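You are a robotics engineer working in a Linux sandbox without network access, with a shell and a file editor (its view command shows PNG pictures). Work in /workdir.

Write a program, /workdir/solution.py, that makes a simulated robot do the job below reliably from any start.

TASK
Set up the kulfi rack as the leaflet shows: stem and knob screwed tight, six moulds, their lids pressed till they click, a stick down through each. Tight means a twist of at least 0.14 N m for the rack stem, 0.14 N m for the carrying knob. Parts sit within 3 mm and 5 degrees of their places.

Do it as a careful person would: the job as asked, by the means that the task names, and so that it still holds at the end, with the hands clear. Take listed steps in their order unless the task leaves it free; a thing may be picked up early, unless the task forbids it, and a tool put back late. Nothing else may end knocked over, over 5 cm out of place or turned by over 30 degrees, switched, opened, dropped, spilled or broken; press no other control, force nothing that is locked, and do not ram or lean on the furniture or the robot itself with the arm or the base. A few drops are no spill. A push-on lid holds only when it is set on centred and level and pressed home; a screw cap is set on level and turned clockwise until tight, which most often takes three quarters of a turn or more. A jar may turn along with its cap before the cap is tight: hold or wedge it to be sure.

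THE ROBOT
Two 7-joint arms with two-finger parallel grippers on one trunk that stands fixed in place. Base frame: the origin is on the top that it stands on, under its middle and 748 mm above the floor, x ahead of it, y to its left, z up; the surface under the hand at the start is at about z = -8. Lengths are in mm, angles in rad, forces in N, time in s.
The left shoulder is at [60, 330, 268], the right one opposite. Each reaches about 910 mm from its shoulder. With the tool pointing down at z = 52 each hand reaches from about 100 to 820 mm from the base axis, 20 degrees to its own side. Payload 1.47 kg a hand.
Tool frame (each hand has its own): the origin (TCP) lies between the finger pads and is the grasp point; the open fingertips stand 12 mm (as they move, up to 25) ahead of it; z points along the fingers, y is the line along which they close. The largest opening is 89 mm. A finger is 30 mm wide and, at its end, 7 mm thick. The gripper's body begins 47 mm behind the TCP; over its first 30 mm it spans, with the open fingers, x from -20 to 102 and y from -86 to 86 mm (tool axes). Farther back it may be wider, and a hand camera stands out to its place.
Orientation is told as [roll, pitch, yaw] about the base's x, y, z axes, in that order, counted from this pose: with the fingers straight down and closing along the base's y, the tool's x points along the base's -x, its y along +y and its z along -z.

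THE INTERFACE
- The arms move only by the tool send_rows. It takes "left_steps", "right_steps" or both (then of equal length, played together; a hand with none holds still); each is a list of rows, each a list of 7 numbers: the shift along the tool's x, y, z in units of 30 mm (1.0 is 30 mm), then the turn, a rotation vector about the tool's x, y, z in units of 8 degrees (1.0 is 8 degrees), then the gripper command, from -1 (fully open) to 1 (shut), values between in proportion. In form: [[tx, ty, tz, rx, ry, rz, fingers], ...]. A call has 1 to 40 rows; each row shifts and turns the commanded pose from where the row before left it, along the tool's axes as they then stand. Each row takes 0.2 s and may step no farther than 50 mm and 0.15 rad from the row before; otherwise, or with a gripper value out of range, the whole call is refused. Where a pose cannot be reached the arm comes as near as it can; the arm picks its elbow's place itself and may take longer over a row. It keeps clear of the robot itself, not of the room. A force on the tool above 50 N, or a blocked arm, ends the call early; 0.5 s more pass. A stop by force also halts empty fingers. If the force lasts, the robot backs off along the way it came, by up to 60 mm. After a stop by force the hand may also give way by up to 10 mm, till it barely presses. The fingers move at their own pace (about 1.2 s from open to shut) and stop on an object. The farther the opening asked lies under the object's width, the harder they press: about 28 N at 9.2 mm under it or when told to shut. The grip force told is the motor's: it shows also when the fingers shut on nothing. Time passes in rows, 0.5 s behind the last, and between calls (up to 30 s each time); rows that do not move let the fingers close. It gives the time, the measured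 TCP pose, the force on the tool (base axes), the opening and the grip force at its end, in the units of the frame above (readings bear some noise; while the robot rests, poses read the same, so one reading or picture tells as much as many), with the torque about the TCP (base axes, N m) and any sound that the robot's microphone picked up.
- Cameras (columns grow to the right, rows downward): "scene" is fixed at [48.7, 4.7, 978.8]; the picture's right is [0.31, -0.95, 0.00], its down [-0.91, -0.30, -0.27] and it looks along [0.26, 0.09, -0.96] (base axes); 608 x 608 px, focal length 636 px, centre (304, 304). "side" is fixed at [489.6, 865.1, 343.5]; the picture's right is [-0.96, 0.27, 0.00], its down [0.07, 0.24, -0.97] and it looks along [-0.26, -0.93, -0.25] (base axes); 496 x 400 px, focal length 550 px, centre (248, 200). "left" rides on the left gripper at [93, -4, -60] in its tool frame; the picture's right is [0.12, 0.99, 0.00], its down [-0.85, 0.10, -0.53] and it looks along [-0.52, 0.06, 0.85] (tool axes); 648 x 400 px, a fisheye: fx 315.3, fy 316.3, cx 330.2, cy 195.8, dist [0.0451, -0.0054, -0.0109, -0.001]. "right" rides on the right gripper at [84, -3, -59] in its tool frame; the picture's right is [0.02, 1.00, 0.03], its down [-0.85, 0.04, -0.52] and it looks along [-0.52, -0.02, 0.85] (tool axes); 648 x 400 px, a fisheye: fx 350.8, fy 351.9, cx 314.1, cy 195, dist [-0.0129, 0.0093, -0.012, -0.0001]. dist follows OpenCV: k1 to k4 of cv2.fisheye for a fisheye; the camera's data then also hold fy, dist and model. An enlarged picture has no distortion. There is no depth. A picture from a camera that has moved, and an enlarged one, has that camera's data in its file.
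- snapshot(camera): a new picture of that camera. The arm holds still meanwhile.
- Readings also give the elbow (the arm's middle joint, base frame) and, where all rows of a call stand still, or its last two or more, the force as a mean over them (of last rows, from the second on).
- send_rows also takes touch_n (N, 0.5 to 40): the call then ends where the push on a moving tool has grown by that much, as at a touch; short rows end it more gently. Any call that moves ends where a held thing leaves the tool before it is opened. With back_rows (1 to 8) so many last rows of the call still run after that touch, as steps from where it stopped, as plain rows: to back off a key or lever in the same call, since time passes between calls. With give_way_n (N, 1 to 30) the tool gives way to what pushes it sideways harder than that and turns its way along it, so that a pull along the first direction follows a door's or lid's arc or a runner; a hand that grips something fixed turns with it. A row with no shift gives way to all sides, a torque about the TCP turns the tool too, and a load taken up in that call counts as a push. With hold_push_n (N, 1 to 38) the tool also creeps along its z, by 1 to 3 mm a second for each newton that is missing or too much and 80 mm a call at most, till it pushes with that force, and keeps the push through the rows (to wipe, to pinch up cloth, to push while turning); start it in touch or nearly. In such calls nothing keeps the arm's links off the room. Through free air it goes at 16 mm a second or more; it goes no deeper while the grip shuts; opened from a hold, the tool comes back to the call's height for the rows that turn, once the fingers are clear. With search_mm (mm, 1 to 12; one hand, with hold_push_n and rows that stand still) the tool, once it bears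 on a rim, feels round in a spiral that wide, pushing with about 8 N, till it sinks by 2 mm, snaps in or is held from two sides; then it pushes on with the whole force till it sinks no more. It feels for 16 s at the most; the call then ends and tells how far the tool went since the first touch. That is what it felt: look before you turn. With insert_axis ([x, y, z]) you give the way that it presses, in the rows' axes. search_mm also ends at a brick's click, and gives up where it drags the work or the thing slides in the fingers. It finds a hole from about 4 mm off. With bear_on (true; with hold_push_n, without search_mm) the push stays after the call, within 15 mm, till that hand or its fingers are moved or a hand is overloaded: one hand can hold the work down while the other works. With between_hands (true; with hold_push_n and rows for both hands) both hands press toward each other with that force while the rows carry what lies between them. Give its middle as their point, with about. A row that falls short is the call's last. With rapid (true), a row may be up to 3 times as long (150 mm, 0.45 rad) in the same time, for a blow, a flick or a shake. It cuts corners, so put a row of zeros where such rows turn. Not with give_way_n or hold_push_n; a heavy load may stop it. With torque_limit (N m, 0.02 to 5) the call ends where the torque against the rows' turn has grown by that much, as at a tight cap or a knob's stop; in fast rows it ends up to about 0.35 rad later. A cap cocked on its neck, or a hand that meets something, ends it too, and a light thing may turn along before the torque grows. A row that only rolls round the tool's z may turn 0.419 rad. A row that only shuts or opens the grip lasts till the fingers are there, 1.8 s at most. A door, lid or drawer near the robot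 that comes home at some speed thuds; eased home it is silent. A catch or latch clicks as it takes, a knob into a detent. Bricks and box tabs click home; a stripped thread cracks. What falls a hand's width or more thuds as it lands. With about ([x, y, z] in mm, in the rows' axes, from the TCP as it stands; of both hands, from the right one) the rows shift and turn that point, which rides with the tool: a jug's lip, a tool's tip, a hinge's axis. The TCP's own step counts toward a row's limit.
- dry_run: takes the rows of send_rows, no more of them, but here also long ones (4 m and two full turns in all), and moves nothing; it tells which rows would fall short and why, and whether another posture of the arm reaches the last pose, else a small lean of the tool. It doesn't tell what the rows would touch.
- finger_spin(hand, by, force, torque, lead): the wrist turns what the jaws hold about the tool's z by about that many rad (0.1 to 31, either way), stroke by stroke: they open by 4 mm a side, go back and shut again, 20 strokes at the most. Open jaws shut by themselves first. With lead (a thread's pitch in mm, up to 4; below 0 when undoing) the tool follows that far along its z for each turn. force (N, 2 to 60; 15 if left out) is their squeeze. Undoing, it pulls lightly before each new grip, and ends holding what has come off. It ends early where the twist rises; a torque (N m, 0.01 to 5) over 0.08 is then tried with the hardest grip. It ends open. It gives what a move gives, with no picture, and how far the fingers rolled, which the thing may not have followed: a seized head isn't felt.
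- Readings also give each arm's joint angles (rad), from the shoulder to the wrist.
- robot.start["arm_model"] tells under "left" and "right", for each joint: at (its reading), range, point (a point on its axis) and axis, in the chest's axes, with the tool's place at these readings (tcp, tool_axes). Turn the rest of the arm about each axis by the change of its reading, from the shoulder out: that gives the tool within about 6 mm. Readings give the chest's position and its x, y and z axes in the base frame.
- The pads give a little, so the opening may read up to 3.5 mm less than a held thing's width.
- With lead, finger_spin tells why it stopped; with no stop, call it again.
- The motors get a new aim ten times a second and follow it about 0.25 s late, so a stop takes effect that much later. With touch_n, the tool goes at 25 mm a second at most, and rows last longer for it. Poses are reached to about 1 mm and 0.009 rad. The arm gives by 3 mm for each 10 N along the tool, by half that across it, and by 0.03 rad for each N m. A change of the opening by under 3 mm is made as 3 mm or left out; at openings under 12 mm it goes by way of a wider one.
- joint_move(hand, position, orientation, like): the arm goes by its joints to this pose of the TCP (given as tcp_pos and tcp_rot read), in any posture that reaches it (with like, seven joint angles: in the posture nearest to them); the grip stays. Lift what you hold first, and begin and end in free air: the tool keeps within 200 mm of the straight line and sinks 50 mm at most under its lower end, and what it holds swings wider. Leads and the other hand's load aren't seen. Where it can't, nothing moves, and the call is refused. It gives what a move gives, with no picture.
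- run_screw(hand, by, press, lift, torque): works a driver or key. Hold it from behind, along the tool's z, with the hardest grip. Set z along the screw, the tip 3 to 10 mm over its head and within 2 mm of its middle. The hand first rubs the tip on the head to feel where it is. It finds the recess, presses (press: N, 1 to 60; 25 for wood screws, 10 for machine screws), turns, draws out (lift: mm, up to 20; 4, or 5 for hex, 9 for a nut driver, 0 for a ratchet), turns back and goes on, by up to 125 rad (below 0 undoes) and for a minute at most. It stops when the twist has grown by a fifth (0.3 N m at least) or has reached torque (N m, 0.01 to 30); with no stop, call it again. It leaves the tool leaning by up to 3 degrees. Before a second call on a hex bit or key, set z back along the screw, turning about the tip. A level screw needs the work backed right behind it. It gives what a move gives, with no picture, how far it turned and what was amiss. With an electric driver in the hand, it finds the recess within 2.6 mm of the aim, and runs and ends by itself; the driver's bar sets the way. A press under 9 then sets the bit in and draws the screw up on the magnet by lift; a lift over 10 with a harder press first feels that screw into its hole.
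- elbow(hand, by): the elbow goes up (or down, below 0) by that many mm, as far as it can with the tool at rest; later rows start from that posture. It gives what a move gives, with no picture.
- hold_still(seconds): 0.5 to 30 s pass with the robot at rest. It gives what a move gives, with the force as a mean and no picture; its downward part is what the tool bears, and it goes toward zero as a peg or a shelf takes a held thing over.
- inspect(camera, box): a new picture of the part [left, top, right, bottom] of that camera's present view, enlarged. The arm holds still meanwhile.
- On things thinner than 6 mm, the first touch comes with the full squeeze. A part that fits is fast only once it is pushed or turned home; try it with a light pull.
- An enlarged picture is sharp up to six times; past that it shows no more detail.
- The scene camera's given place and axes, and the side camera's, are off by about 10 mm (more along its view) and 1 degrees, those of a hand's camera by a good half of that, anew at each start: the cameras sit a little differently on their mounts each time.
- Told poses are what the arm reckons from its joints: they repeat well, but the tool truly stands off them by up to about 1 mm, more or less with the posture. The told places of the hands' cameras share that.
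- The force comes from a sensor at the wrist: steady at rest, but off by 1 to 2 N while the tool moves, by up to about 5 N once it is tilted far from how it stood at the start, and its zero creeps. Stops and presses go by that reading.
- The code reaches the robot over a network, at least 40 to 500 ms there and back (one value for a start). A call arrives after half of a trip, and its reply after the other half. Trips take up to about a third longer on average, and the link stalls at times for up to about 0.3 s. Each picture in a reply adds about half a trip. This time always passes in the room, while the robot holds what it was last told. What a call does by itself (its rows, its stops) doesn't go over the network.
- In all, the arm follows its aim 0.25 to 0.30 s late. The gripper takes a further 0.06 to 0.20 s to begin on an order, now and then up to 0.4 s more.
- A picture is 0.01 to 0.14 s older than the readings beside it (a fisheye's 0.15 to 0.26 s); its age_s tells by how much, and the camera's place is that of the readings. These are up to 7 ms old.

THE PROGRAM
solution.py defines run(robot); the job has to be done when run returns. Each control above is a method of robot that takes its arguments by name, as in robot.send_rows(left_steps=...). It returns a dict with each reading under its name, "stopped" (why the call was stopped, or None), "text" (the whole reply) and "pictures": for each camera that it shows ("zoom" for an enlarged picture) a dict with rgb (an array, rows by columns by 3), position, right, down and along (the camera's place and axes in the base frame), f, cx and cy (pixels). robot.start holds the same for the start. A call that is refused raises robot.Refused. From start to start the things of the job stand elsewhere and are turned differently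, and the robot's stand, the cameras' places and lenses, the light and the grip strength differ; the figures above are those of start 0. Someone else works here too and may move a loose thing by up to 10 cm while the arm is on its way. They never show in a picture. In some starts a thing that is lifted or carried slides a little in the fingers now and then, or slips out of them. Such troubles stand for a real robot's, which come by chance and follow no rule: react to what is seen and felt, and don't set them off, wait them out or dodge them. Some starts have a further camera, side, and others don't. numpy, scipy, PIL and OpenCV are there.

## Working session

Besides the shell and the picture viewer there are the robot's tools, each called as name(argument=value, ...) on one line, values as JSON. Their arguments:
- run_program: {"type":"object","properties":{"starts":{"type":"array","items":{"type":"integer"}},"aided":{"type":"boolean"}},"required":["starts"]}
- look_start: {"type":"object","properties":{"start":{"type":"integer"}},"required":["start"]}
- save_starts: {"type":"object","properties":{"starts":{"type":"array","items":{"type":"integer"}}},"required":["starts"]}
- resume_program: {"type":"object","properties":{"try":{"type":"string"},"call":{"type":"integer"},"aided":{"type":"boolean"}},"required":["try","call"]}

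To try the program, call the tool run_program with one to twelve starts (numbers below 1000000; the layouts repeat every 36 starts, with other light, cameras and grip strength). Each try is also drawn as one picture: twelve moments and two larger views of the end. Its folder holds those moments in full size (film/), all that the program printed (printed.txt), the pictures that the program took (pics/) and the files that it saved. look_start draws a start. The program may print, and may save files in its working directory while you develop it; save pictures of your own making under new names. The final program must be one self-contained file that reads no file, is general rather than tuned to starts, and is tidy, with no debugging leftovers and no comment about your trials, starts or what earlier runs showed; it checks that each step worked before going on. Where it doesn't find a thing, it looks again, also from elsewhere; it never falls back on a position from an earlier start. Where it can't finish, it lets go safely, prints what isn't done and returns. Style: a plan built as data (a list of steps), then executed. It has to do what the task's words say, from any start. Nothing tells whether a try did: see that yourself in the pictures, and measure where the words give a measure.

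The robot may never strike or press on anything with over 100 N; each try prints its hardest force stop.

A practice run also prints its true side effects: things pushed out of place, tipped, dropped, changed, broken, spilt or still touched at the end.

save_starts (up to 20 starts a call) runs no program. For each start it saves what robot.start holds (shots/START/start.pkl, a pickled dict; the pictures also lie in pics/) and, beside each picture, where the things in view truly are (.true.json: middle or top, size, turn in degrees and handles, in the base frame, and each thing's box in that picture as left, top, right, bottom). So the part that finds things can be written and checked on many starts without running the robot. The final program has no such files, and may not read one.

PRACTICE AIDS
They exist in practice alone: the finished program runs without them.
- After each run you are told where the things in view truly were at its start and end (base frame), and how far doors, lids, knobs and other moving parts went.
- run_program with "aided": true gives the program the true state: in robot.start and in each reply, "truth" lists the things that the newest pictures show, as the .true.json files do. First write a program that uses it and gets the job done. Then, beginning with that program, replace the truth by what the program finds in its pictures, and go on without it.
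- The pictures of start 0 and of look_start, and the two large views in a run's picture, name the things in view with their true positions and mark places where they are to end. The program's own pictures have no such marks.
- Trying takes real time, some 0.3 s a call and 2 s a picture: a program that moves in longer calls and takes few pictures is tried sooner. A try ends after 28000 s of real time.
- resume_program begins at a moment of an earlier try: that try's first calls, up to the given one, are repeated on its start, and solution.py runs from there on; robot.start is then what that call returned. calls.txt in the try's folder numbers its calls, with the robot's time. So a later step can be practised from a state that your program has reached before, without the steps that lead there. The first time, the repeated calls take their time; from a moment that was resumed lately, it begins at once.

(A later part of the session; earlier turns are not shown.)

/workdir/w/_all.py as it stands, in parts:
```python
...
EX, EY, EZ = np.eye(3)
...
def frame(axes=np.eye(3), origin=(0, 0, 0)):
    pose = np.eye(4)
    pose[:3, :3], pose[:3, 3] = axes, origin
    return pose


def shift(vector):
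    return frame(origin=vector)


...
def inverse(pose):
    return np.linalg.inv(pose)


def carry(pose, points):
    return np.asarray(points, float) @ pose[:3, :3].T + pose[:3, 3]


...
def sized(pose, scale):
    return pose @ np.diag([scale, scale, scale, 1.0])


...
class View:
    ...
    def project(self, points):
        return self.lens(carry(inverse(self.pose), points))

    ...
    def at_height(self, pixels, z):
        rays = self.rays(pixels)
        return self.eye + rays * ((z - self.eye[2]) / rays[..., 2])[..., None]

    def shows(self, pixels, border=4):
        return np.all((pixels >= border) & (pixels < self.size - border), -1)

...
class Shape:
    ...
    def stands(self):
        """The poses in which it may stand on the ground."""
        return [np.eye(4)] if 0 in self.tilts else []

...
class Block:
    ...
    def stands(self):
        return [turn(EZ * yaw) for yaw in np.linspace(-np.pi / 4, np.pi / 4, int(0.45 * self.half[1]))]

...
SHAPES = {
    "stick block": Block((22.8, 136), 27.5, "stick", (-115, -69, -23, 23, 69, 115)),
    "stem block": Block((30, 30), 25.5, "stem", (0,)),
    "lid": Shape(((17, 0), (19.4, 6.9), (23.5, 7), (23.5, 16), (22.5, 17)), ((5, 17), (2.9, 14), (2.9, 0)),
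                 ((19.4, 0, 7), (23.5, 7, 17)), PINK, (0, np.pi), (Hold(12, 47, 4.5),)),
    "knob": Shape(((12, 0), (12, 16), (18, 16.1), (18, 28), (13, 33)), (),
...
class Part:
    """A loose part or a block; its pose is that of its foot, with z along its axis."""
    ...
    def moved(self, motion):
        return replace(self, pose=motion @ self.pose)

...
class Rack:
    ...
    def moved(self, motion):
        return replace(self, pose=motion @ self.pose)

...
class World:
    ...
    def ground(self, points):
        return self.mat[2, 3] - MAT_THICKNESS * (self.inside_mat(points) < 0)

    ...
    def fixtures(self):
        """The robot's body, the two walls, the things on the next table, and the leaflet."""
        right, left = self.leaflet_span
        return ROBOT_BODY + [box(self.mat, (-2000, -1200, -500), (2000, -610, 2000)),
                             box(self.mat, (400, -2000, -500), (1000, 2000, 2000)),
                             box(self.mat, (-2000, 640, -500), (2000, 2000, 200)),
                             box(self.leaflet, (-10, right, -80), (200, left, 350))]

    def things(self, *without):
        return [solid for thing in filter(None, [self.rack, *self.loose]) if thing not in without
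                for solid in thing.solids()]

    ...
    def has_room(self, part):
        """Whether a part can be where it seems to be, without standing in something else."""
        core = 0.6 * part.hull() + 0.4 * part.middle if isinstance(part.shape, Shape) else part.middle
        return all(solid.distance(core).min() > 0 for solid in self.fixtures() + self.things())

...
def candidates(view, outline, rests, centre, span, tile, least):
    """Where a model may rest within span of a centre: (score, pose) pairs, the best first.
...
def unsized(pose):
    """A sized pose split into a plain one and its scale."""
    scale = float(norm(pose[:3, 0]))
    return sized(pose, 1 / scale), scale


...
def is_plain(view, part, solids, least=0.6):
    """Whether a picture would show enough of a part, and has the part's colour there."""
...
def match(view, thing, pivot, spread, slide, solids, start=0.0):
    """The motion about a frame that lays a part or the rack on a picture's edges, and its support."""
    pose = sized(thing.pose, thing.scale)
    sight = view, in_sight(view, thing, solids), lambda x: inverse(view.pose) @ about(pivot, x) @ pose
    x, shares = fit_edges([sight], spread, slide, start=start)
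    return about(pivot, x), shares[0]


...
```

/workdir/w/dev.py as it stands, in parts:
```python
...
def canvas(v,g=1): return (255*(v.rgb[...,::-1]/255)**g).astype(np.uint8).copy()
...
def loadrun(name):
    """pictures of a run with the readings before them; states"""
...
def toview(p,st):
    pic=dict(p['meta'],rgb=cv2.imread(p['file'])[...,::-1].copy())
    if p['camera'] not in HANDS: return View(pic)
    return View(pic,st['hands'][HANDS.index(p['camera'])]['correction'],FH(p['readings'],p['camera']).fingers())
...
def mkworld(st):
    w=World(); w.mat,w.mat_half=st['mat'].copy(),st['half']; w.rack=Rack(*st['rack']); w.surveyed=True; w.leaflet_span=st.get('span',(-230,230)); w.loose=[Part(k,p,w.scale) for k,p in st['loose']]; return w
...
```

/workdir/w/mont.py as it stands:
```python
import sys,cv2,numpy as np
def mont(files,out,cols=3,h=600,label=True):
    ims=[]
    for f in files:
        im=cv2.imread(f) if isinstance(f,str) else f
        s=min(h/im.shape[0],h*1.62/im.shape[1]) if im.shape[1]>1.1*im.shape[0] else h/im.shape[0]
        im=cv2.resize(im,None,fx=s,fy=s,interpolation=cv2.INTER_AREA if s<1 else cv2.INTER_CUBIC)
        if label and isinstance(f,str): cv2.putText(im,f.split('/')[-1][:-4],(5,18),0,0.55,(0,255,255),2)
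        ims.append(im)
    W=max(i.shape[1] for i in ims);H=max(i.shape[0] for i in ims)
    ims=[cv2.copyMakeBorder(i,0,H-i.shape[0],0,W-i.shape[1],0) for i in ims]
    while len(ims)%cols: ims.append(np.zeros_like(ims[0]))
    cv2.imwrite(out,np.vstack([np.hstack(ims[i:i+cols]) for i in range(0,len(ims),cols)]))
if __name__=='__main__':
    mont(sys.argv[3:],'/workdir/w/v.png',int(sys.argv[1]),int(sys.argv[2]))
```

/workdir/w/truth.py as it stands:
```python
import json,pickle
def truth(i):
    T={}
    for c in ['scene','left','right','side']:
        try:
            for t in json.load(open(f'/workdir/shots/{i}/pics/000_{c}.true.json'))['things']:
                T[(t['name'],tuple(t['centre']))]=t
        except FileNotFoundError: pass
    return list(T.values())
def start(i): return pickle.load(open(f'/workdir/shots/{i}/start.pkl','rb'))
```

```bash
cd /workdir/w; grep -v '^$' ../runs/021_start45/printed.txt | grep -v "head pan, tilt: \[0.003, 1.005\]'\]$" | awk '/click lid 2 home/{f=1} f{print; n++} n>45{exit}' | cut -c1-150; cat calls.py
```

```text
== [click lid 2 home] call 466 sim 819 real 1175 cpu 156
   examine lid [ 265.3 -101.1   80.7] tilt 5.8 moved [ 2.2 -1.8 -5.8] share 0.34 False
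  pick right [228.6  68.3  30.4] lean 0.26 open 60
   examine lid [231.8  71.8   8.9] tilt 0.2 moved [-0.3  0.3  0.8] share 0.90 True
survey [231.8  71.8  20.7] None right ['lid']
   examine lid [310.5  23.6   8.2] tilt 0.2 moved [ 0.5 -0.  -0.6] share 0.77 True
survey [231.8  71.8  20.7] 0.0 right ['lid']
survey [231.8  71.8  20.7] 1.5707963267948966 right ['lid']
survey [231.8  71.8  20.7] 3.141592653589793 right ['lid']
survey [231.8  71.8  20.7] 4.71238898038469 right ['lid']
survey [295.9   6.4  20.7] None right ['lid']
survey [254.  181.4  20.7] None right ['lid']
survey [140.3 -30.9  20.7] None right ['lid']
survey [ 98.4 144.2  20.7] None right ['lid']
survey [461.2  45.9  20.7] None right ['lid']
survey [419.4 220.9  20.7] None right ['lid']
survey [ 337.7 -168.7   20.7] None right ['lid']
survey [ 182.1 -205.9   20.7] None right ['lid']
survey [ 503.1 -129.2   20.7] None right ['lid']
survey [ 379.6 -343.8   20.7] None right ['lid']
survey [ 224.  -381.    20.7] None right ['lid']
survey [ 544.9 -304.2   20.7] None right ['lid']
   fallen lid [310.6  24.9   9.1] [ 0. -0. -1.] score 0.11 False
survey [-14.9 -26.8  20.7] None right ['lid']
survey [  45.5 -279.7   20.7] None right ['lid']
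survey [ 311.7 -575.9   20.7] None right ['lid']
survey [ 545.1 -520.1   20.7] None right ['lid']
survey [ 733.5 -362.    20.7] None right ['lid']
survey [561.5 357.7  20.7] None left ['lid']
survey [321.9 413.6  20.7] None left ['lid']
survey [ 88.5 357.8  20.7] None left ['lid']
survey [295.9   6.4  20.7] None left ['lid']
survey [254.  181.4  20.7] None left ['lid']
survey [140.3 -30.9  20.7] None left ['lid']
survey [ 98.4 144.2  20.7] None left ['lid']
survey [461.2  45.9  20.7] None left ['lid']
survey [419.4 220.9  20.7] None left ['lid']
survey [ 337.7 -168.7   20.7] None left ['lid']
survey [ 182.1 -205.9   20.7] None left ['lid']
survey [ 503.1 -129.2   20.7] None left ['lid']
survey [ 379.6 -343.8   20.7] None right ['lid']
survey [ 224.  -381.    20.7] None right ['lid']
survey [ 544.9 -304.2   20.7] None right ['lid']
   fallen lid [310.6  24.9   9.1] [ 0.  0. -1.] score 0.11 False
set lid 3 on: the fingers missed the lid
   examine lid [ 258.7 -105.4   84.6] tilt 8.3 moved [-2.9 -4.9 -1.9] share 0.32 False
import sys,pickle,numpy as np
np.set_printoptions(suppress=True,precision=2,linewidth=200)
log,S=pickle.load(open('/workdir/runs/%s/log.pkl'%sys.argv[1],'rb'))
base=S[-1]['call']-0 if False else 0
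n=int(sys.argv[4]) if len(sys.argv)>4 else 0
for name,k,o in log:
    n+=not isinstance(o,str)
    if not int(sys.argv[2])<=n<=int(sys.argv[3]): continue
    h=k.get('hand') or k.get('camera') or ('left' if 'left_steps' in k else 'right' if 'right_steps' in k else None)
    if isinstance(o,str): print(n,'REFUSED',name,h,np.array(k.get('position')),np.array(k.get('like'))); continue
    if name in('snapshot','inspect','hold_still'): print(n,name,h); continue
    print(n,name[:5],h[0],len(k.get(h+'_steps',[])) or '',k.get('touch_n',''),np.round(o[h+'_tcp_pos'],1),'q',np.array(o[h+'_joint angles']),'w',o[h+'_width'],'F',np.round(o[h+'_ft_force']),('like',np.array(k['like'])) if 'like' in k and np.abs(np.array(k['like'])-o[h+'_joint angles']).max()>0.15 else '',(o['stopped'] or '')[:60])
```

```bash
cd /workdir/w; grep -v '^$' ../runs/021_start45/printed.txt | grep -v "head pan, tilt: \[0.003, 1.005\]'\]$" | awk '{print} /find the parts/{exit}' | grep -v "^survey" | cut -c1-150 | tail -45; python - <<'E'
import cv2,glob
f=sorted(glob.glob('/workdir/runs/021_start45/pics/*scene*.png')); print(f[:5])
im=cv2.imread(f[2]); cv2.imwrite('/workdir/w/o.png',cv2.resize(im,None,fx=1.7,fy=1.7,interpolation=cv2.INTER_CUBIC))
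E
```

```text
== [find the mat] call 1 sim 0 real 1 cpu 1
== [clear the left hand from the view] call 2 sim 5 real 4 cpu 1
== [clear the right hand from the view] call 4 sim 9 real 8 cpu 2
[0.8 0.8 0.8 0.8] [323.9 -99.    0. ] [-0.  -0.  47.4] 0.9876 [ 1.9  1.2 -6.9] [ 0.7 -0.5 -0.2]
== [measure the rack with the left hand] call 23 sim 42 real 59 cpu 14
[0.8 0.8 0.8 0.8] [323.7 -99.9   0.7] [-0.2  0.  47.6] 0.9864 [ -0.2 -11.2   5.5] [-0.6  0.  -0.1]
== [measure the rack with the right hand] call 42 sim 77 real 106 cpu 21
   examine stick block [513.8 -46.5  12.7] tilt 0.0 moved [ 0.4 -0.6 -1.1] share 0.20 False
   examine stick block [504.7 -14.2  12.6] tilt 0.0 moved [ 0.1  0.1 -1.2] share 0.42 False
   examine stem block [ 520.6 -149.9   12. ] tilt 0.0 moved [ 0.2 -0.7 -1.2] share 0.85 True
   examine lid [ 436.5 -251.7    9. ] tilt 0.5 moved [ 0.3 -0.4 -0.1] share 0.74 True
   examine knob [ 541.  -222.5   15.7] tilt 0.8 moved [ 0.4 -0.7 -1.2] share 0.88 True
   examine mould [419.3 -11.8  38.9] tilt 0.5 moved [-0.  0. -1.] share 0.94 True
   examine lid [ 487.  -303.5    8.3] tilt 0.4 moved [-0.  -0.6 -1. ] share 0.76 True
   examine lid [ 313.5 -348.8    9.9] tilt 4.8 moved [ 0.9 -0.   0.7] share 0.77 True
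   examine lid [ 179.  -152.2    0.5] tilt 0.2 moved [ 0.  -0.2  0.1] share 0.82 True
   examine stick block [489.8  41.8  13.5] tilt 0.0 moved [ 0.5 -0.1 -0.5] share 0.87 True
   examine lid [232.1  71.5   8.1] tilt 0.1 moved [ 0.3  0.3 -0.4] share 0.86 True
   examine mould [299.7  73.9  39.4] tilt 0.3 moved [ 0.2  0.2 -0.6] share 0.90 True
   examine mould [208.2 140.1  38.9] tilt 0.5 moved [-0.1  0.8 -1.5] share 0.94 True
   examine mould [177.4 -32.5  31.9] tilt 0.6 moved [ 0.3 -0.1  0.2] share 0.88 True
   examine mould [430.2 215.6  39.8] tilt 0.2 moved [ 0.4 -0.2 -0.5] share 0.98 True
   examine mould [182.6 225.5  39.6] tilt 0.3 moved [ 0.7 -0.1  0.5] share 0.98 True
  #95 REFUSED joint_move it found no way there; nothing moved
  #96 REFUSED joint_move it found no way there; nothing moved
  #99 REFUSED joint_move it found no way there; nothing moved
  #99 REFUSED joint_move it found no way there; nothing moved
  #100 REFUSED joint_move it found no way there; nothing moved
   fallen lid [ 436.8 -250.     9.1] [ 0. -0. -1.] score 0.11 False
== [find the parts] call 171 sim 299 real 450 cpu 109
['/workdir/runs/021_start45/pics/000_scene.png', '/workdir/runs/021_start45/pics/001_scene.png', '/workdir/runs/021_start45/pics/006_scene.png', '/workdir/runs/021_start45/pics/030_scene.png']
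```

View /workdir/w/o.png

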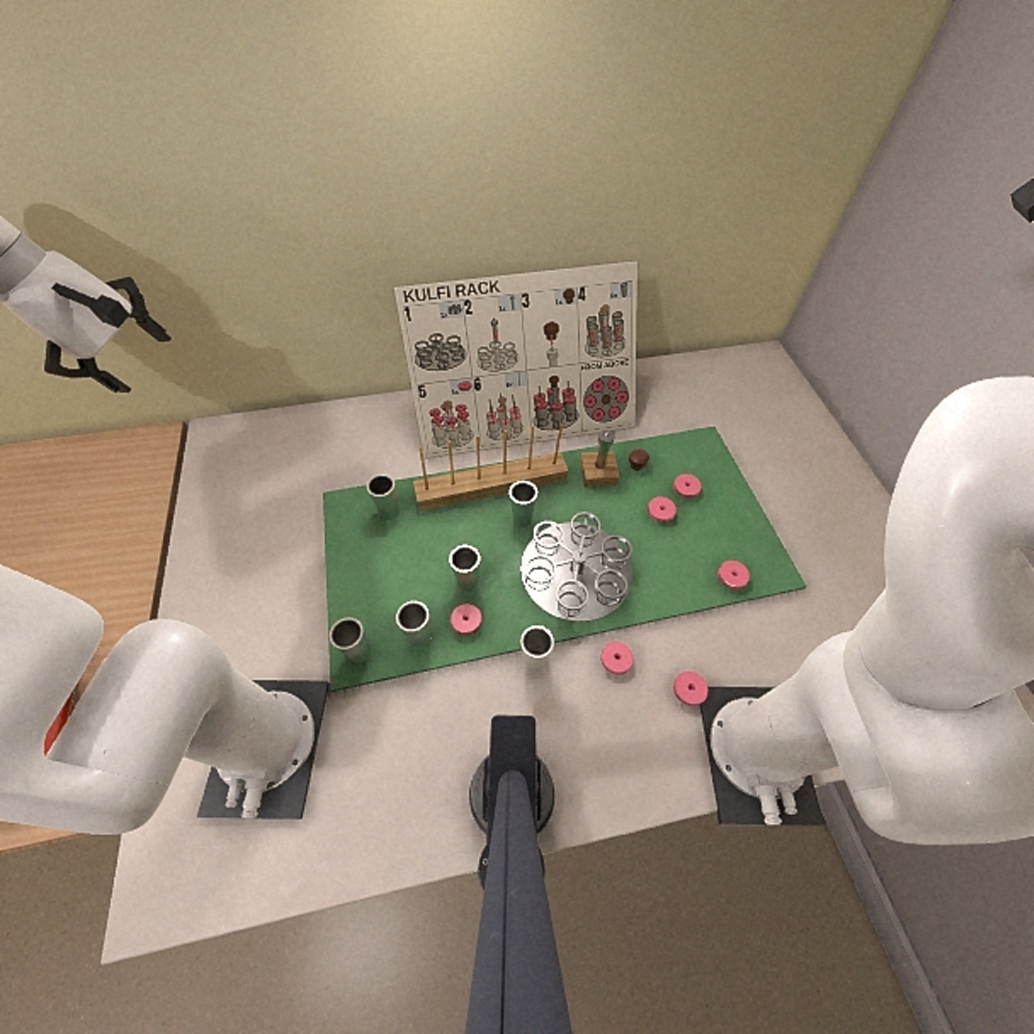

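```bash
cd /workdir/w; cat > t37.py <<'E'
from dev import *
P,S,L=loadrun('021_start45'); st=[s for s in S if s['tag']=='find the parts'][0]; w=mkworld(st)
sc=toview([p for p in P if p['camera']=='scene'][1],st); c=sc.at_height(np.array([691,688])/1.7,9); print(c, sc.at_height(np.array([617,657])/1.7,9))
ims=[]
for p in P:
    if p['zoom'] or p['camera']=='scene' or not 42<p['call']<175: continue
    v=toview(p,st); px=v.project(c)
    if not v.shows(px,20): continue
    shape=SHAPES['lid']; ground = sized(frame(w.mat[:3, :3], EZ * (w.mat[2, 3] - 2)), w.scale); sol=w.fixtures()+w.things()
    for s,pose in candidates(v, shape.outline, ground @ shape.stands(), c, 40, 45, 0.15)[:1]:
        part=Part('lid',*unsized(pose)); ray=part.top-v.eye; part=part.moved(shift(ray / ray[2] * (w.ground(part.middle) - ground[2, 3])))
        m,share=match(v, part, shift(part.middle), (6, 6, 3, 0.02, 0.02, 0.2), 0, sol)
        print(p['call'],v.eye,'%.2f'%s,part.middle,w.has_room(part),is_plain(v,part,sol),'%.2f'%share,carry(inverse(w.mat),part.middle))
    x,y=px.astype(int); im=cv2.copyMakeBorder(canvas(v),60,60,60,60,0)[y:y+120,x:x+120]; ims.append(cv2.resize(im,(240,240)))
cv2.imwrite('o.png',np.vstack([np.hstack((ims+[ims[0]*0]*10)[i:i+5]) for i in (0,5)]))
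E
OMP_NUM_THREADS=1 python t37.py
```

```text
[ 119.25 -247.93    9.  ] [ 163.61 -147.04    9.  ]
45 [508.09 -97.5  348.72] 0.47 [ 135.66 -252.67    1.11] False True 0.71 [-286.07 -124.67    0.39]
54 [ 558.52 -277.31  349.16] 0.50 [ 135.78 -252.49    1.11] False True 0.65 [-285.91 -124.52    0.39]
58 [ 365.77 -311.86  348.99] 0.53 [ 136.19 -252.88    1.11] False True 0.73 [-285.6  -125.      0.39]
62 [ 189.98 -367.87  349.01] 0.55 [ 136.3  -252.89    1.11] False True 0.71 [-285.5  -125.03    0.39]
65 [ 147.49 -203.5   348.48] 0.56 [ 136.05 -253.82    1.11] False True 0.73 [-285.96 -125.87    0.39]
69 [ 308.06 -151.46  348.6 ] 0.54 [ 135.19 -252.72    1.11] False True 0.75 [-286.53 -124.6     0.39]
76 [264.63  13.66 348.7 ] 0.50 [ 135.97 -253.65    1.11] False True 0.74 [-285.99 -125.69    0.39]
91 [ 70.14 141.93 349.33] 0.52 [ 137.44 -253.91    1.11] False True 0.70 [-284.63 -126.29    0.39]
94 [112.98 -44.2  348.56] 0.55 [ 137.69 -253.63    1.11] False True 0.73 [-284.32 -126.07    0.39]
116 [ 182.19 -117.6   273.05] 0.56 [ 137.23 -251.98    1.11] False True 0.75 [-284.38 -124.36    0.39]
119 [ 301.04 -606.83  348.83] 0.48 [ 135.32 -250.63    1.11] False True 0.67 [-285.92 -122.6     0.39]
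135 [273.05 463.69 273.74] 0.34 [ 135.12 -251.16    1.11] False True 0.39 [-286.24 -123.07    0.39]
139 [502.25  28.54 310.04] 0.50 [ 136.96 -249.48    1.11] False True 0.64 [-284.06 -121.86    0.39]
149 [ 454.36 -205.68  309.84] 0.51 [ 135.89 -251.85    1.11] False True 0.72 [-285.65 -123.92    0.39]
152 [ 379.05 -377.32  309.68] 0.52 [ 136.4  -252.43    1.11] False True 0.71 [-285.29 -124.6     0.39]
155 [ 336.08 -175.55  311.02] 0.53 [ 137.29 -252.46    1.11] False True 0.76 [-284.43 -124.84    0.39]
158 [ 484.41 -114.14  310.5 ] 0.51 [ 135.29 -251.67    1.11] False True 0.70 [-286.19 -123.6     0.39]
164 [446.09 -45.75 310.2 ] 0.50 [ 136.06 -253.06    1.11] False True 0.68 [-285.77 -125.14    0.39]
```

View /workdir/w/o.png

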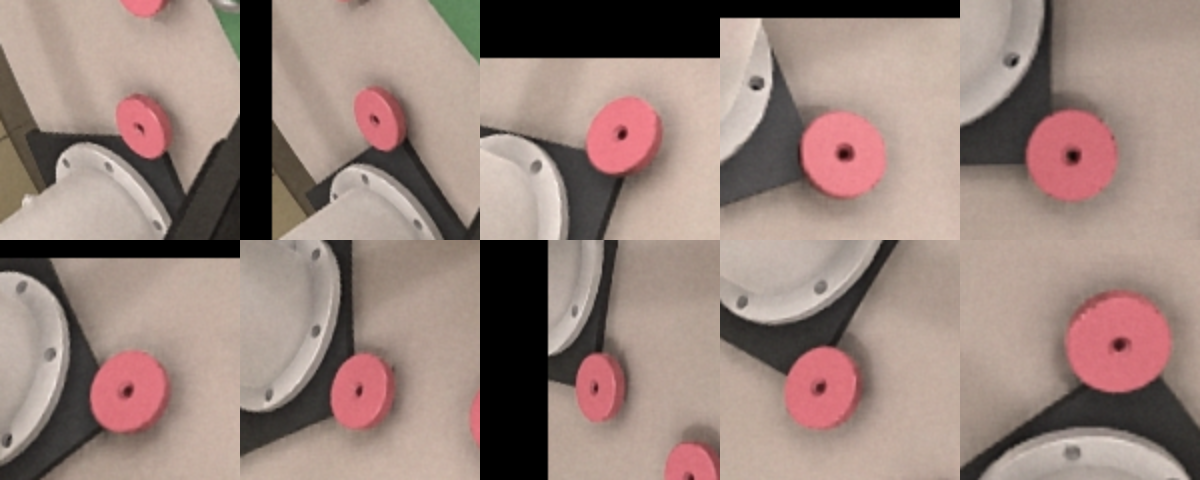

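```bash
cd /workdir/w; f(){ echo "#### $1 $2"; grep -v '^$' ../runs/021_start$1/printed.txt | grep -B$3 -A$4 -m1 "$2" | cut -c1-140 | awk '/^survey/{n++; if(n>2) next} {print} END{print n" surveys"}'; }; f 42 "isn't where" 6 2; f 52 "isn't where" 5 2; f 52 "met something" 6 3; f 49 "met something" 13 3; f 60 "has been moved" 10 6; f 42 "put stick 4 in: stopped" 3 28; f 52 "put stick 5 in: stopped" 3 12
```

```text
#### 42 isn't where
survey [ 424.7 -227.    23.9] None left ['mould']
   fallen mould [402.9 315.2  22.4] [ 0.8 -0.5  0.1] score 0.16 True
   fallen mould [399.6 310.7  22.4] [ 0.8 -0.5  0.1] score 0.15 False
   fallen mould [ 241.5 -178.2   41.1] [ 0.  0. -1.] score 0.13 False
   fallen mould [ 241.9 -178.6   41.1] [ 0.  0. -1.] score 0.12 False
   fallen mould [401.4 -97.6  41.1] [ 0.  0. -1.] score 0.11 False
put mould 5 in: the mould isn't where it was
  pick left [511.6 341.7  82.8] lean 0.26 open 56
   examine mould [508.1 343.3  38.4] tilt 0.5 moved [-0.4  0.2 -0.6] share 0.95 True
1 surveys
#### 52 isn't where
== [stand the rack firmly on the mat] call 233 sim 399 real 703 cpu 55
  pick right [235.5 162.8  91.3] lean 0.26 open 60
   examine mould [234.1 166.1  41.6] tilt 0.3 moved [-3.6  1.2 -3.2] share 0.08 False
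survey [237.5 164.7  23.7] None right ['mould']
   examine mould [296.6 198.8  44.7] tilt 0.4 moved [ 0.2 -0.   0.2] share 0.95 True
put mould 1 in: the mould isn't where it was
  pick right [383.  108.8  91.1] lean 0.26 open 60
   examine mould [387.5 108.8  44. ] tilt 0.5 moved [ 1.2 -0.  -0.6] share 0.98 True
1 surveys
#### 52 met something
   examine mould [200.9 -33.   49.4] tilt 0.3 moved [-0.5 -0.4 -0.6] share 0.97 True
== [put mould 4 in] call 325 sim 547 real 892 cpu 73
  pick right [304.5 324.1  90.7] lean 0.26 open 60
   examine mould [304.6 327.5  44.3] tilt 0.5 moved [0.8 0.2 0.1] share 0.95 True
survey [304.6 327.5  23.7] None right ['mould']
   examine mould [304.7 326.8  45.1] tilt 0.2 moved [-0.1 -0.3  0.7] share 0.98 True
put mould 5 in: the fingers met something on their way to the mould
  pick right [306.3 324.3  91.5] lean 0.26 open 60
   examine mould [304.4 327.6  44.4] tilt 0.6 moved [-0.2  0.5 -0.7] share 0.96 True
   rack [256.4   2.2   4.5] [ 0.2  0.2 32.1] share 0.64
1 surveys
#### 49 met something
  pick right [494.8 144.5 144.2] lean 0.00 open 19
   examine stick [495.  142.6  75.7] tilt 2.0 moved [ 0.4 -4.1 -0. ] share 0.61 True
   examine stick block [507.   75.7  19.5] tilt 0.1 moved [-0.5  0.4 -0.1] share 0.97 True
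survey [495.  142.6  25.6] None right ['stick']
survey [495.  142.6  25.6] 0.0 right ['stick']
   examine stick [528.  -39.9  75.9] tilt 0.6 moved [-0.1 -1.3 -0. ] share 0.24 False
   examine stick [520.9  10.1  75.7] tilt 3.7 moved [ 2.5  7.5 -0.2] share 0.21 False
   examine stick [511.8  53.2  75.8] tilt 0.5 moved [1.1 0.6 0. ] share 0.31 False
   examine stick [502.2  98.8  75.7] tilt 0.6 moved [-1.2 -0.3 -0. ] share 0.11 False
   examine stick [494.9 142.4  75.6] tilt 1.8 moved [ 1.2 -4.5 -0. ] share 0.72 True
put stick 5 in: the fingers met something on their way to the stick
  pick right [493.8 140.1 144. ] lean 0.13 open 19
   examine stick [494.9 142.6  75.7] tilt 1.8 moved [0.2 0.2 0. ] share 0.73 True
   rack [311.3 -48.9   6.8] [-0.  -0.  49.8] share 0.45
5 surveys
#### 60 has been moved
   held foot [-1.3 -0.5  0.1] turn 0.0 share 0.71
   host [-0.   0.6 -0.2] share 0.76
   rests at 1.5 [-0.9  0.   1.6]
   examine lid [218.6  99.9  89.8] tilt 0.2 moved [ 0.7 -1.2  1.3] share 0.91 True
== [set lid 3 on] call 449 sim 834 real 1228 cpu 93
  #454 t=846.2 send_rows ['heard: snap']
== [click lid 3 home] call 455 sim 848 real 1252 cpu 94
  pick left [ 299.4 -198.4   36.5] lean 0.26 open 59
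   examine lid [ 302.1 -200.7   13.7] tilt 0.2 moved [-1.   0.9  0. ] share 0.83 True
   rack [279.7  84.8   6.2] [ 0.2 -0.1 48.1] share 0.48
set lid 4 on: the rack has been moved
   rack [280.1  84.8   6.2] [ 0.2 -0.  48.2] share 0.49
   held foot [0.5 0.5 0.6] turn 0.0 share 0.63
   host [-0.5  0.4 -0.3] share 0.76
   rests at 1.0 [-0.6  0.2  0.9]
  #478 t=890.3 send_rows ['heard: snap']
   examine lid [239.9  39.8  88.3] tilt 0.1 moved [ 0.5  0.7 -0.2] share 0.90 True
 surveys
#### 42 put stick 4 in: stopped
  pick left [529.6 114.8 129.6] lean 0.00 open 18
   examine stick [527.7 118.1  65.7] tilt 4.0 moved [-3.9  7.  -0.2] share 0.71 True
  #658 t=1077.0 send_rows ['stopped in row 5 (left hand): the held thing left the tool; the commanded pose is now the measured one']
put stick 4 in: stopped in row 5 (left hand): the held thing left the tool; the commanded pose is now the measured one
   examine stick [274.7  53.4  69.8] tilt 2.1 moved [-1.6  4.  -0.1] share 0.28 False
survey [527.1 117.6  23.9] None left ['stick']
survey [527.1 117.6  23.9] 0.0 left ['stick']
   examine stick [483.5  -5.1  65.7] tilt 0.8 moved [ 1.3 -0.8 -0. ] share 0.16 False
   examine stick [499.   38.5  65.7] tilt 3.1 moved [ 1.2  6.6 -0.2] share 0.15 False
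   examine stick [512.3  72.2  65.6] tilt 3.7 moved [-3.6 -6.2 -0.2] share 0.27 False
   examine stick [526.6 120.   65.5] tilt 5.9 moved [-6.1 10.5 -0.6] share 0.72 True
  pick left [523.3 125.7 129. ] lean 0.00 open 18
   examine stick [526.4 119.9  65.5] tilt 5.8 moved [ 0.  -0.1  0.1] share 0.71 True
   rack [331.6  70.1   1.9] [ 0.   0.1 18.2] share 0.54
   held foot [ 2.3  0.  -0.5] turn 1.0 share 0.85
   host [0. 0. 0.] share 0.70
   rests at 0.2 [-0.1  0.1  0.5]
   examine stick [275.3  51.2  70. ] tilt 0.3 moved [ 0.1 -0.5  0. ] share 0.73 True
== [put stick 4 in] call 711 sim 1153 real 1845 cpu 292
  pick left [542.1 153.  129.1] lean 0.26 open 18
   examine stick [542.3 158.9  65.7] tilt 3.8 moved [-5.1  7.6 -0.2] share 0.70 True
   rack [331.8  69.8   1.9] [ 0.   0.2 18.3] share 0.51
   held foot [ 1.1  0.1 -0.3] turn 0.5 share 0.84
   host [ 0.3 -0.4  0. ] share 0.79
   rests at 0.3 [-0.1  0.3  0.6]
   examine stick [319.9  11.4  69.8] tilt 0.4 moved [ 0.1 -0.4  0. ] share 0.70 True
== [put stick 5 in] call 731 sim 1188 real 1887 cpu 299
  pick left [558.9 191.6 129.1] lean 0.26 open 18
   examine stick [556.7 198.9  65.7] tilt 4.6 moved [-6.8  8.3 -0.3] share 0.70 True
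5 surveys
#### 52 put stick 5 in: stopped
  pick left [467.1 236.6 142.7] lean 0.00 open 19
   examine stick [470.6 234.4  74. ] tilt 3.7 moved [ 6.9 -4.7 -0.2] share 0.71 True
  #637 t=1080.8 send_rows ['stopped in row 6 (left hand): the held thing left the tool; the commanded pose is now the measured one']
put stick 5 in: stopped in row 6 (left hand): the held thing left the tool; the commanded pose is now the measured one
   examine stick [262.3 -61.   79.1] tilt 5.1 moved [ 3.3 11.  -0.4] share 0.24 False
survey [471.1 234.3  23.7] None left ['stick']
survey [471.1 234.3  23.7] 0.0 left ['stick']
   examine stick [501.6  49.6  74.1] tilt 3.1 moved [-1.8 -6.5 -0.2] share 0.25 False
   examine stick [490.2  98.8  74. ] tilt 3.3 moved [-7.2  1.  -0.2] share 0.22 False
   examine stick [485.3 141.3  74. ] tilt 3.1 moved [ 0.9 -6.9 -0.2] share 0.23 False
   examine stick [474.7 193.7  74. ] tilt 3.4 moved [-2.8  6.7 -0.2] share 0.29 False
   examine stick [466.4 232.6  73.9] tilt 4.3 moved [-1.4 -8.9 -0.3] share 0.72 True
  pick left [462.3 226.9 141.8] lean 0.26 open 19
5 surveys
```

```bash
cd /workdir/w; grep -v '^$' ../runs/021_start42/printed.txt | awk '/put mould 4 in\]/{f=1} f{print} /set lid 1 on\]/{exit}' | cut -c1-140 | grep -v "^   rack\|held foot\|host\|rests"; python calls.py 021_start52 326 336; grep -n "stick 4 in\]" ../runs/021_start49/printed.txt
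```

```text
== [put mould 4 in] call 335 sim 526 real 862 cpu 67
  pick left [327.5 363.5  82.8] lean 0.26 open 56
   examine mould [321.7 364.4  43. ] tilt 0.4 moved [-2.7 -0.1  4. ] share 0.04 False
survey [324.3 364.5  23.9] None left ['mould']
survey [324.3 364.5  23.9] 0.0 left ['mould']
survey [324.3 364.5  23.9] 1.5707963267948966 left ['mould']
survey [324.3 364.5  23.9] 3.141592653589793 left ['mould']
survey [324.3 364.5  23.9] 4.71238898038469 left ['mould']
   fallen mould [402.6 315.7  22.4] [ 0.9 -0.5  0.1] score 0.12 True
   fallen mould [398.9 310.2  22.4] [ 0.8 -0.5  0.1] score 0.12 True
survey [371.4 336.7  23.9] None left ['mould']
survey [215.  370.1  23.9] None left ['mould']
survey [333.8 160.6  23.9] None left ['mould']
survey [537.7 301.1  23.9] None left ['mould']
survey [177.3 194.1  23.9] None left ['mould']
survey [500.  125.1  23.9] None left ['mould']
survey [296.1 -15.4  23.9] None left ['mould']
survey [139.7  18.1  23.9] None left ['mould']
survey [462.4 -50.9  23.9] None left ['mould']
survey [ 258.5 -191.4   23.9] None left ['mould']
survey [ 102.  -157.9   23.9] None left ['mould']
survey [ 424.7 -227.    23.9] None left ['mould']
   fallen mould [402.9 315.2  22.4] [ 0.8 -0.5  0.1] score 0.16 True
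   fallen mould [399.6 310.7  22.4] [ 0.8 -0.5  0.1] score 0.15 False
   fallen mould [ 241.5 -178.2   41.1] [ 0.  0. -1.] score 0.13 False
   fallen mould [ 241.9 -178.6   41.1] [ 0.  0. -1.] score 0.12 False
   fallen mould [401.4 -97.6  41.1] [ 0.  0. -1.] score 0.11 False
put mould 5 in: the mould isn't where it was
  pick left [511.6 341.7  82.8] lean 0.26 open 56
   examine mould [508.1 343.3  38.4] tilt 0.5 moved [-0.4  0.2 -0.6] share 0.95 True
   examine mould [316.9  14.1  43.3] tilt 0.3 moved [-0.6 -0.5 -0.4] share 0.95 True
== [put mould 5 in] call 413 sim 688 real 1192 cpu 214
  pick left [435.1 295.1  35.5] lean 1.00 open 56
   examine mould [402.5 315.6  19.5] tilt 84.3 moved [-0.1  1.  -2.3] share 0.95 True
   examine mould [374.4  33.3  43.8] tilt 0.1 moved [ 0.4 -0.3 -0.5] share 0.95 True
== [put mould 6 in] call 435 sim 727 real 1246 cpu 223
  pick left [250.3 -54.7  33.9] lean 0.26 open 58
   examine lid [249.  -50.8   9.6] tilt 0.1 moved [ 0.7 -0.4 -1.2] share 0.92 True
  #455 t=762.1 send_rows ['heard: snap']
   examine lid [386.1  92.6  82.5] tilt 0.1 moved [-0.5  1.1 -0.1] share 0.91 True
== [set lid 1 on] call 459 sim 766 real 1304 cpu 229
326 send_ r 1  [200.1 -37.  223.9] q [ 0.48 -0.85  0.55  2.71  0.6   1.    2.51] w 60.0 F [ 0. -0. -0.]  
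327 joint r   [305.3 324.6 190.5] q [1.1  0.68 0.1  1.25 0.12 1.   2.49] w 60.0 F [ 0. -0. -0.]  
328 send_ r 1  [304.  324.1 152. ] q [1.11 0.71 0.09 1.31 0.11 0.92 2.48] w 60.0 F [-0. -0. -0.]  
329 hold_still None
330 inspect right
331 send_ r 1  [305.7 324.6 133.4] q [1.1  0.72 0.1  1.35 0.12 0.84 2.46] w 60.0 F [-0.  0.  0.]  
332 send_ r 11 5.0 [305.3 323.1  87.6] q [1.1  0.78 0.1  1.4  0.13 0.75 2.45] w 60.0 F [-0. -0. -0.]  
333 send_ r 6  [304.8 322.8 190.2] q [1.11 0.67 0.09 1.28 0.12 0.98 2.49] w 60.0 F [ 0. -0. -1.]  
334 send_ r 1  [304.6 322.9 191.3] q [1.11 0.67 0.09 1.28 0.12 0.98 2.49] w 60.0 F [ 0. -0. -1.]  
335 joint r   [284.6 322.2 249.1] q [ 1.13  0.56  0.3   1.35 -0.63  1.04  1.18] w 60.0 F [ 0. -1. -0.]  
336 hold_still None
217:== [put stick 4 in] call 604 sim 997 real 1505 cpu 143
```

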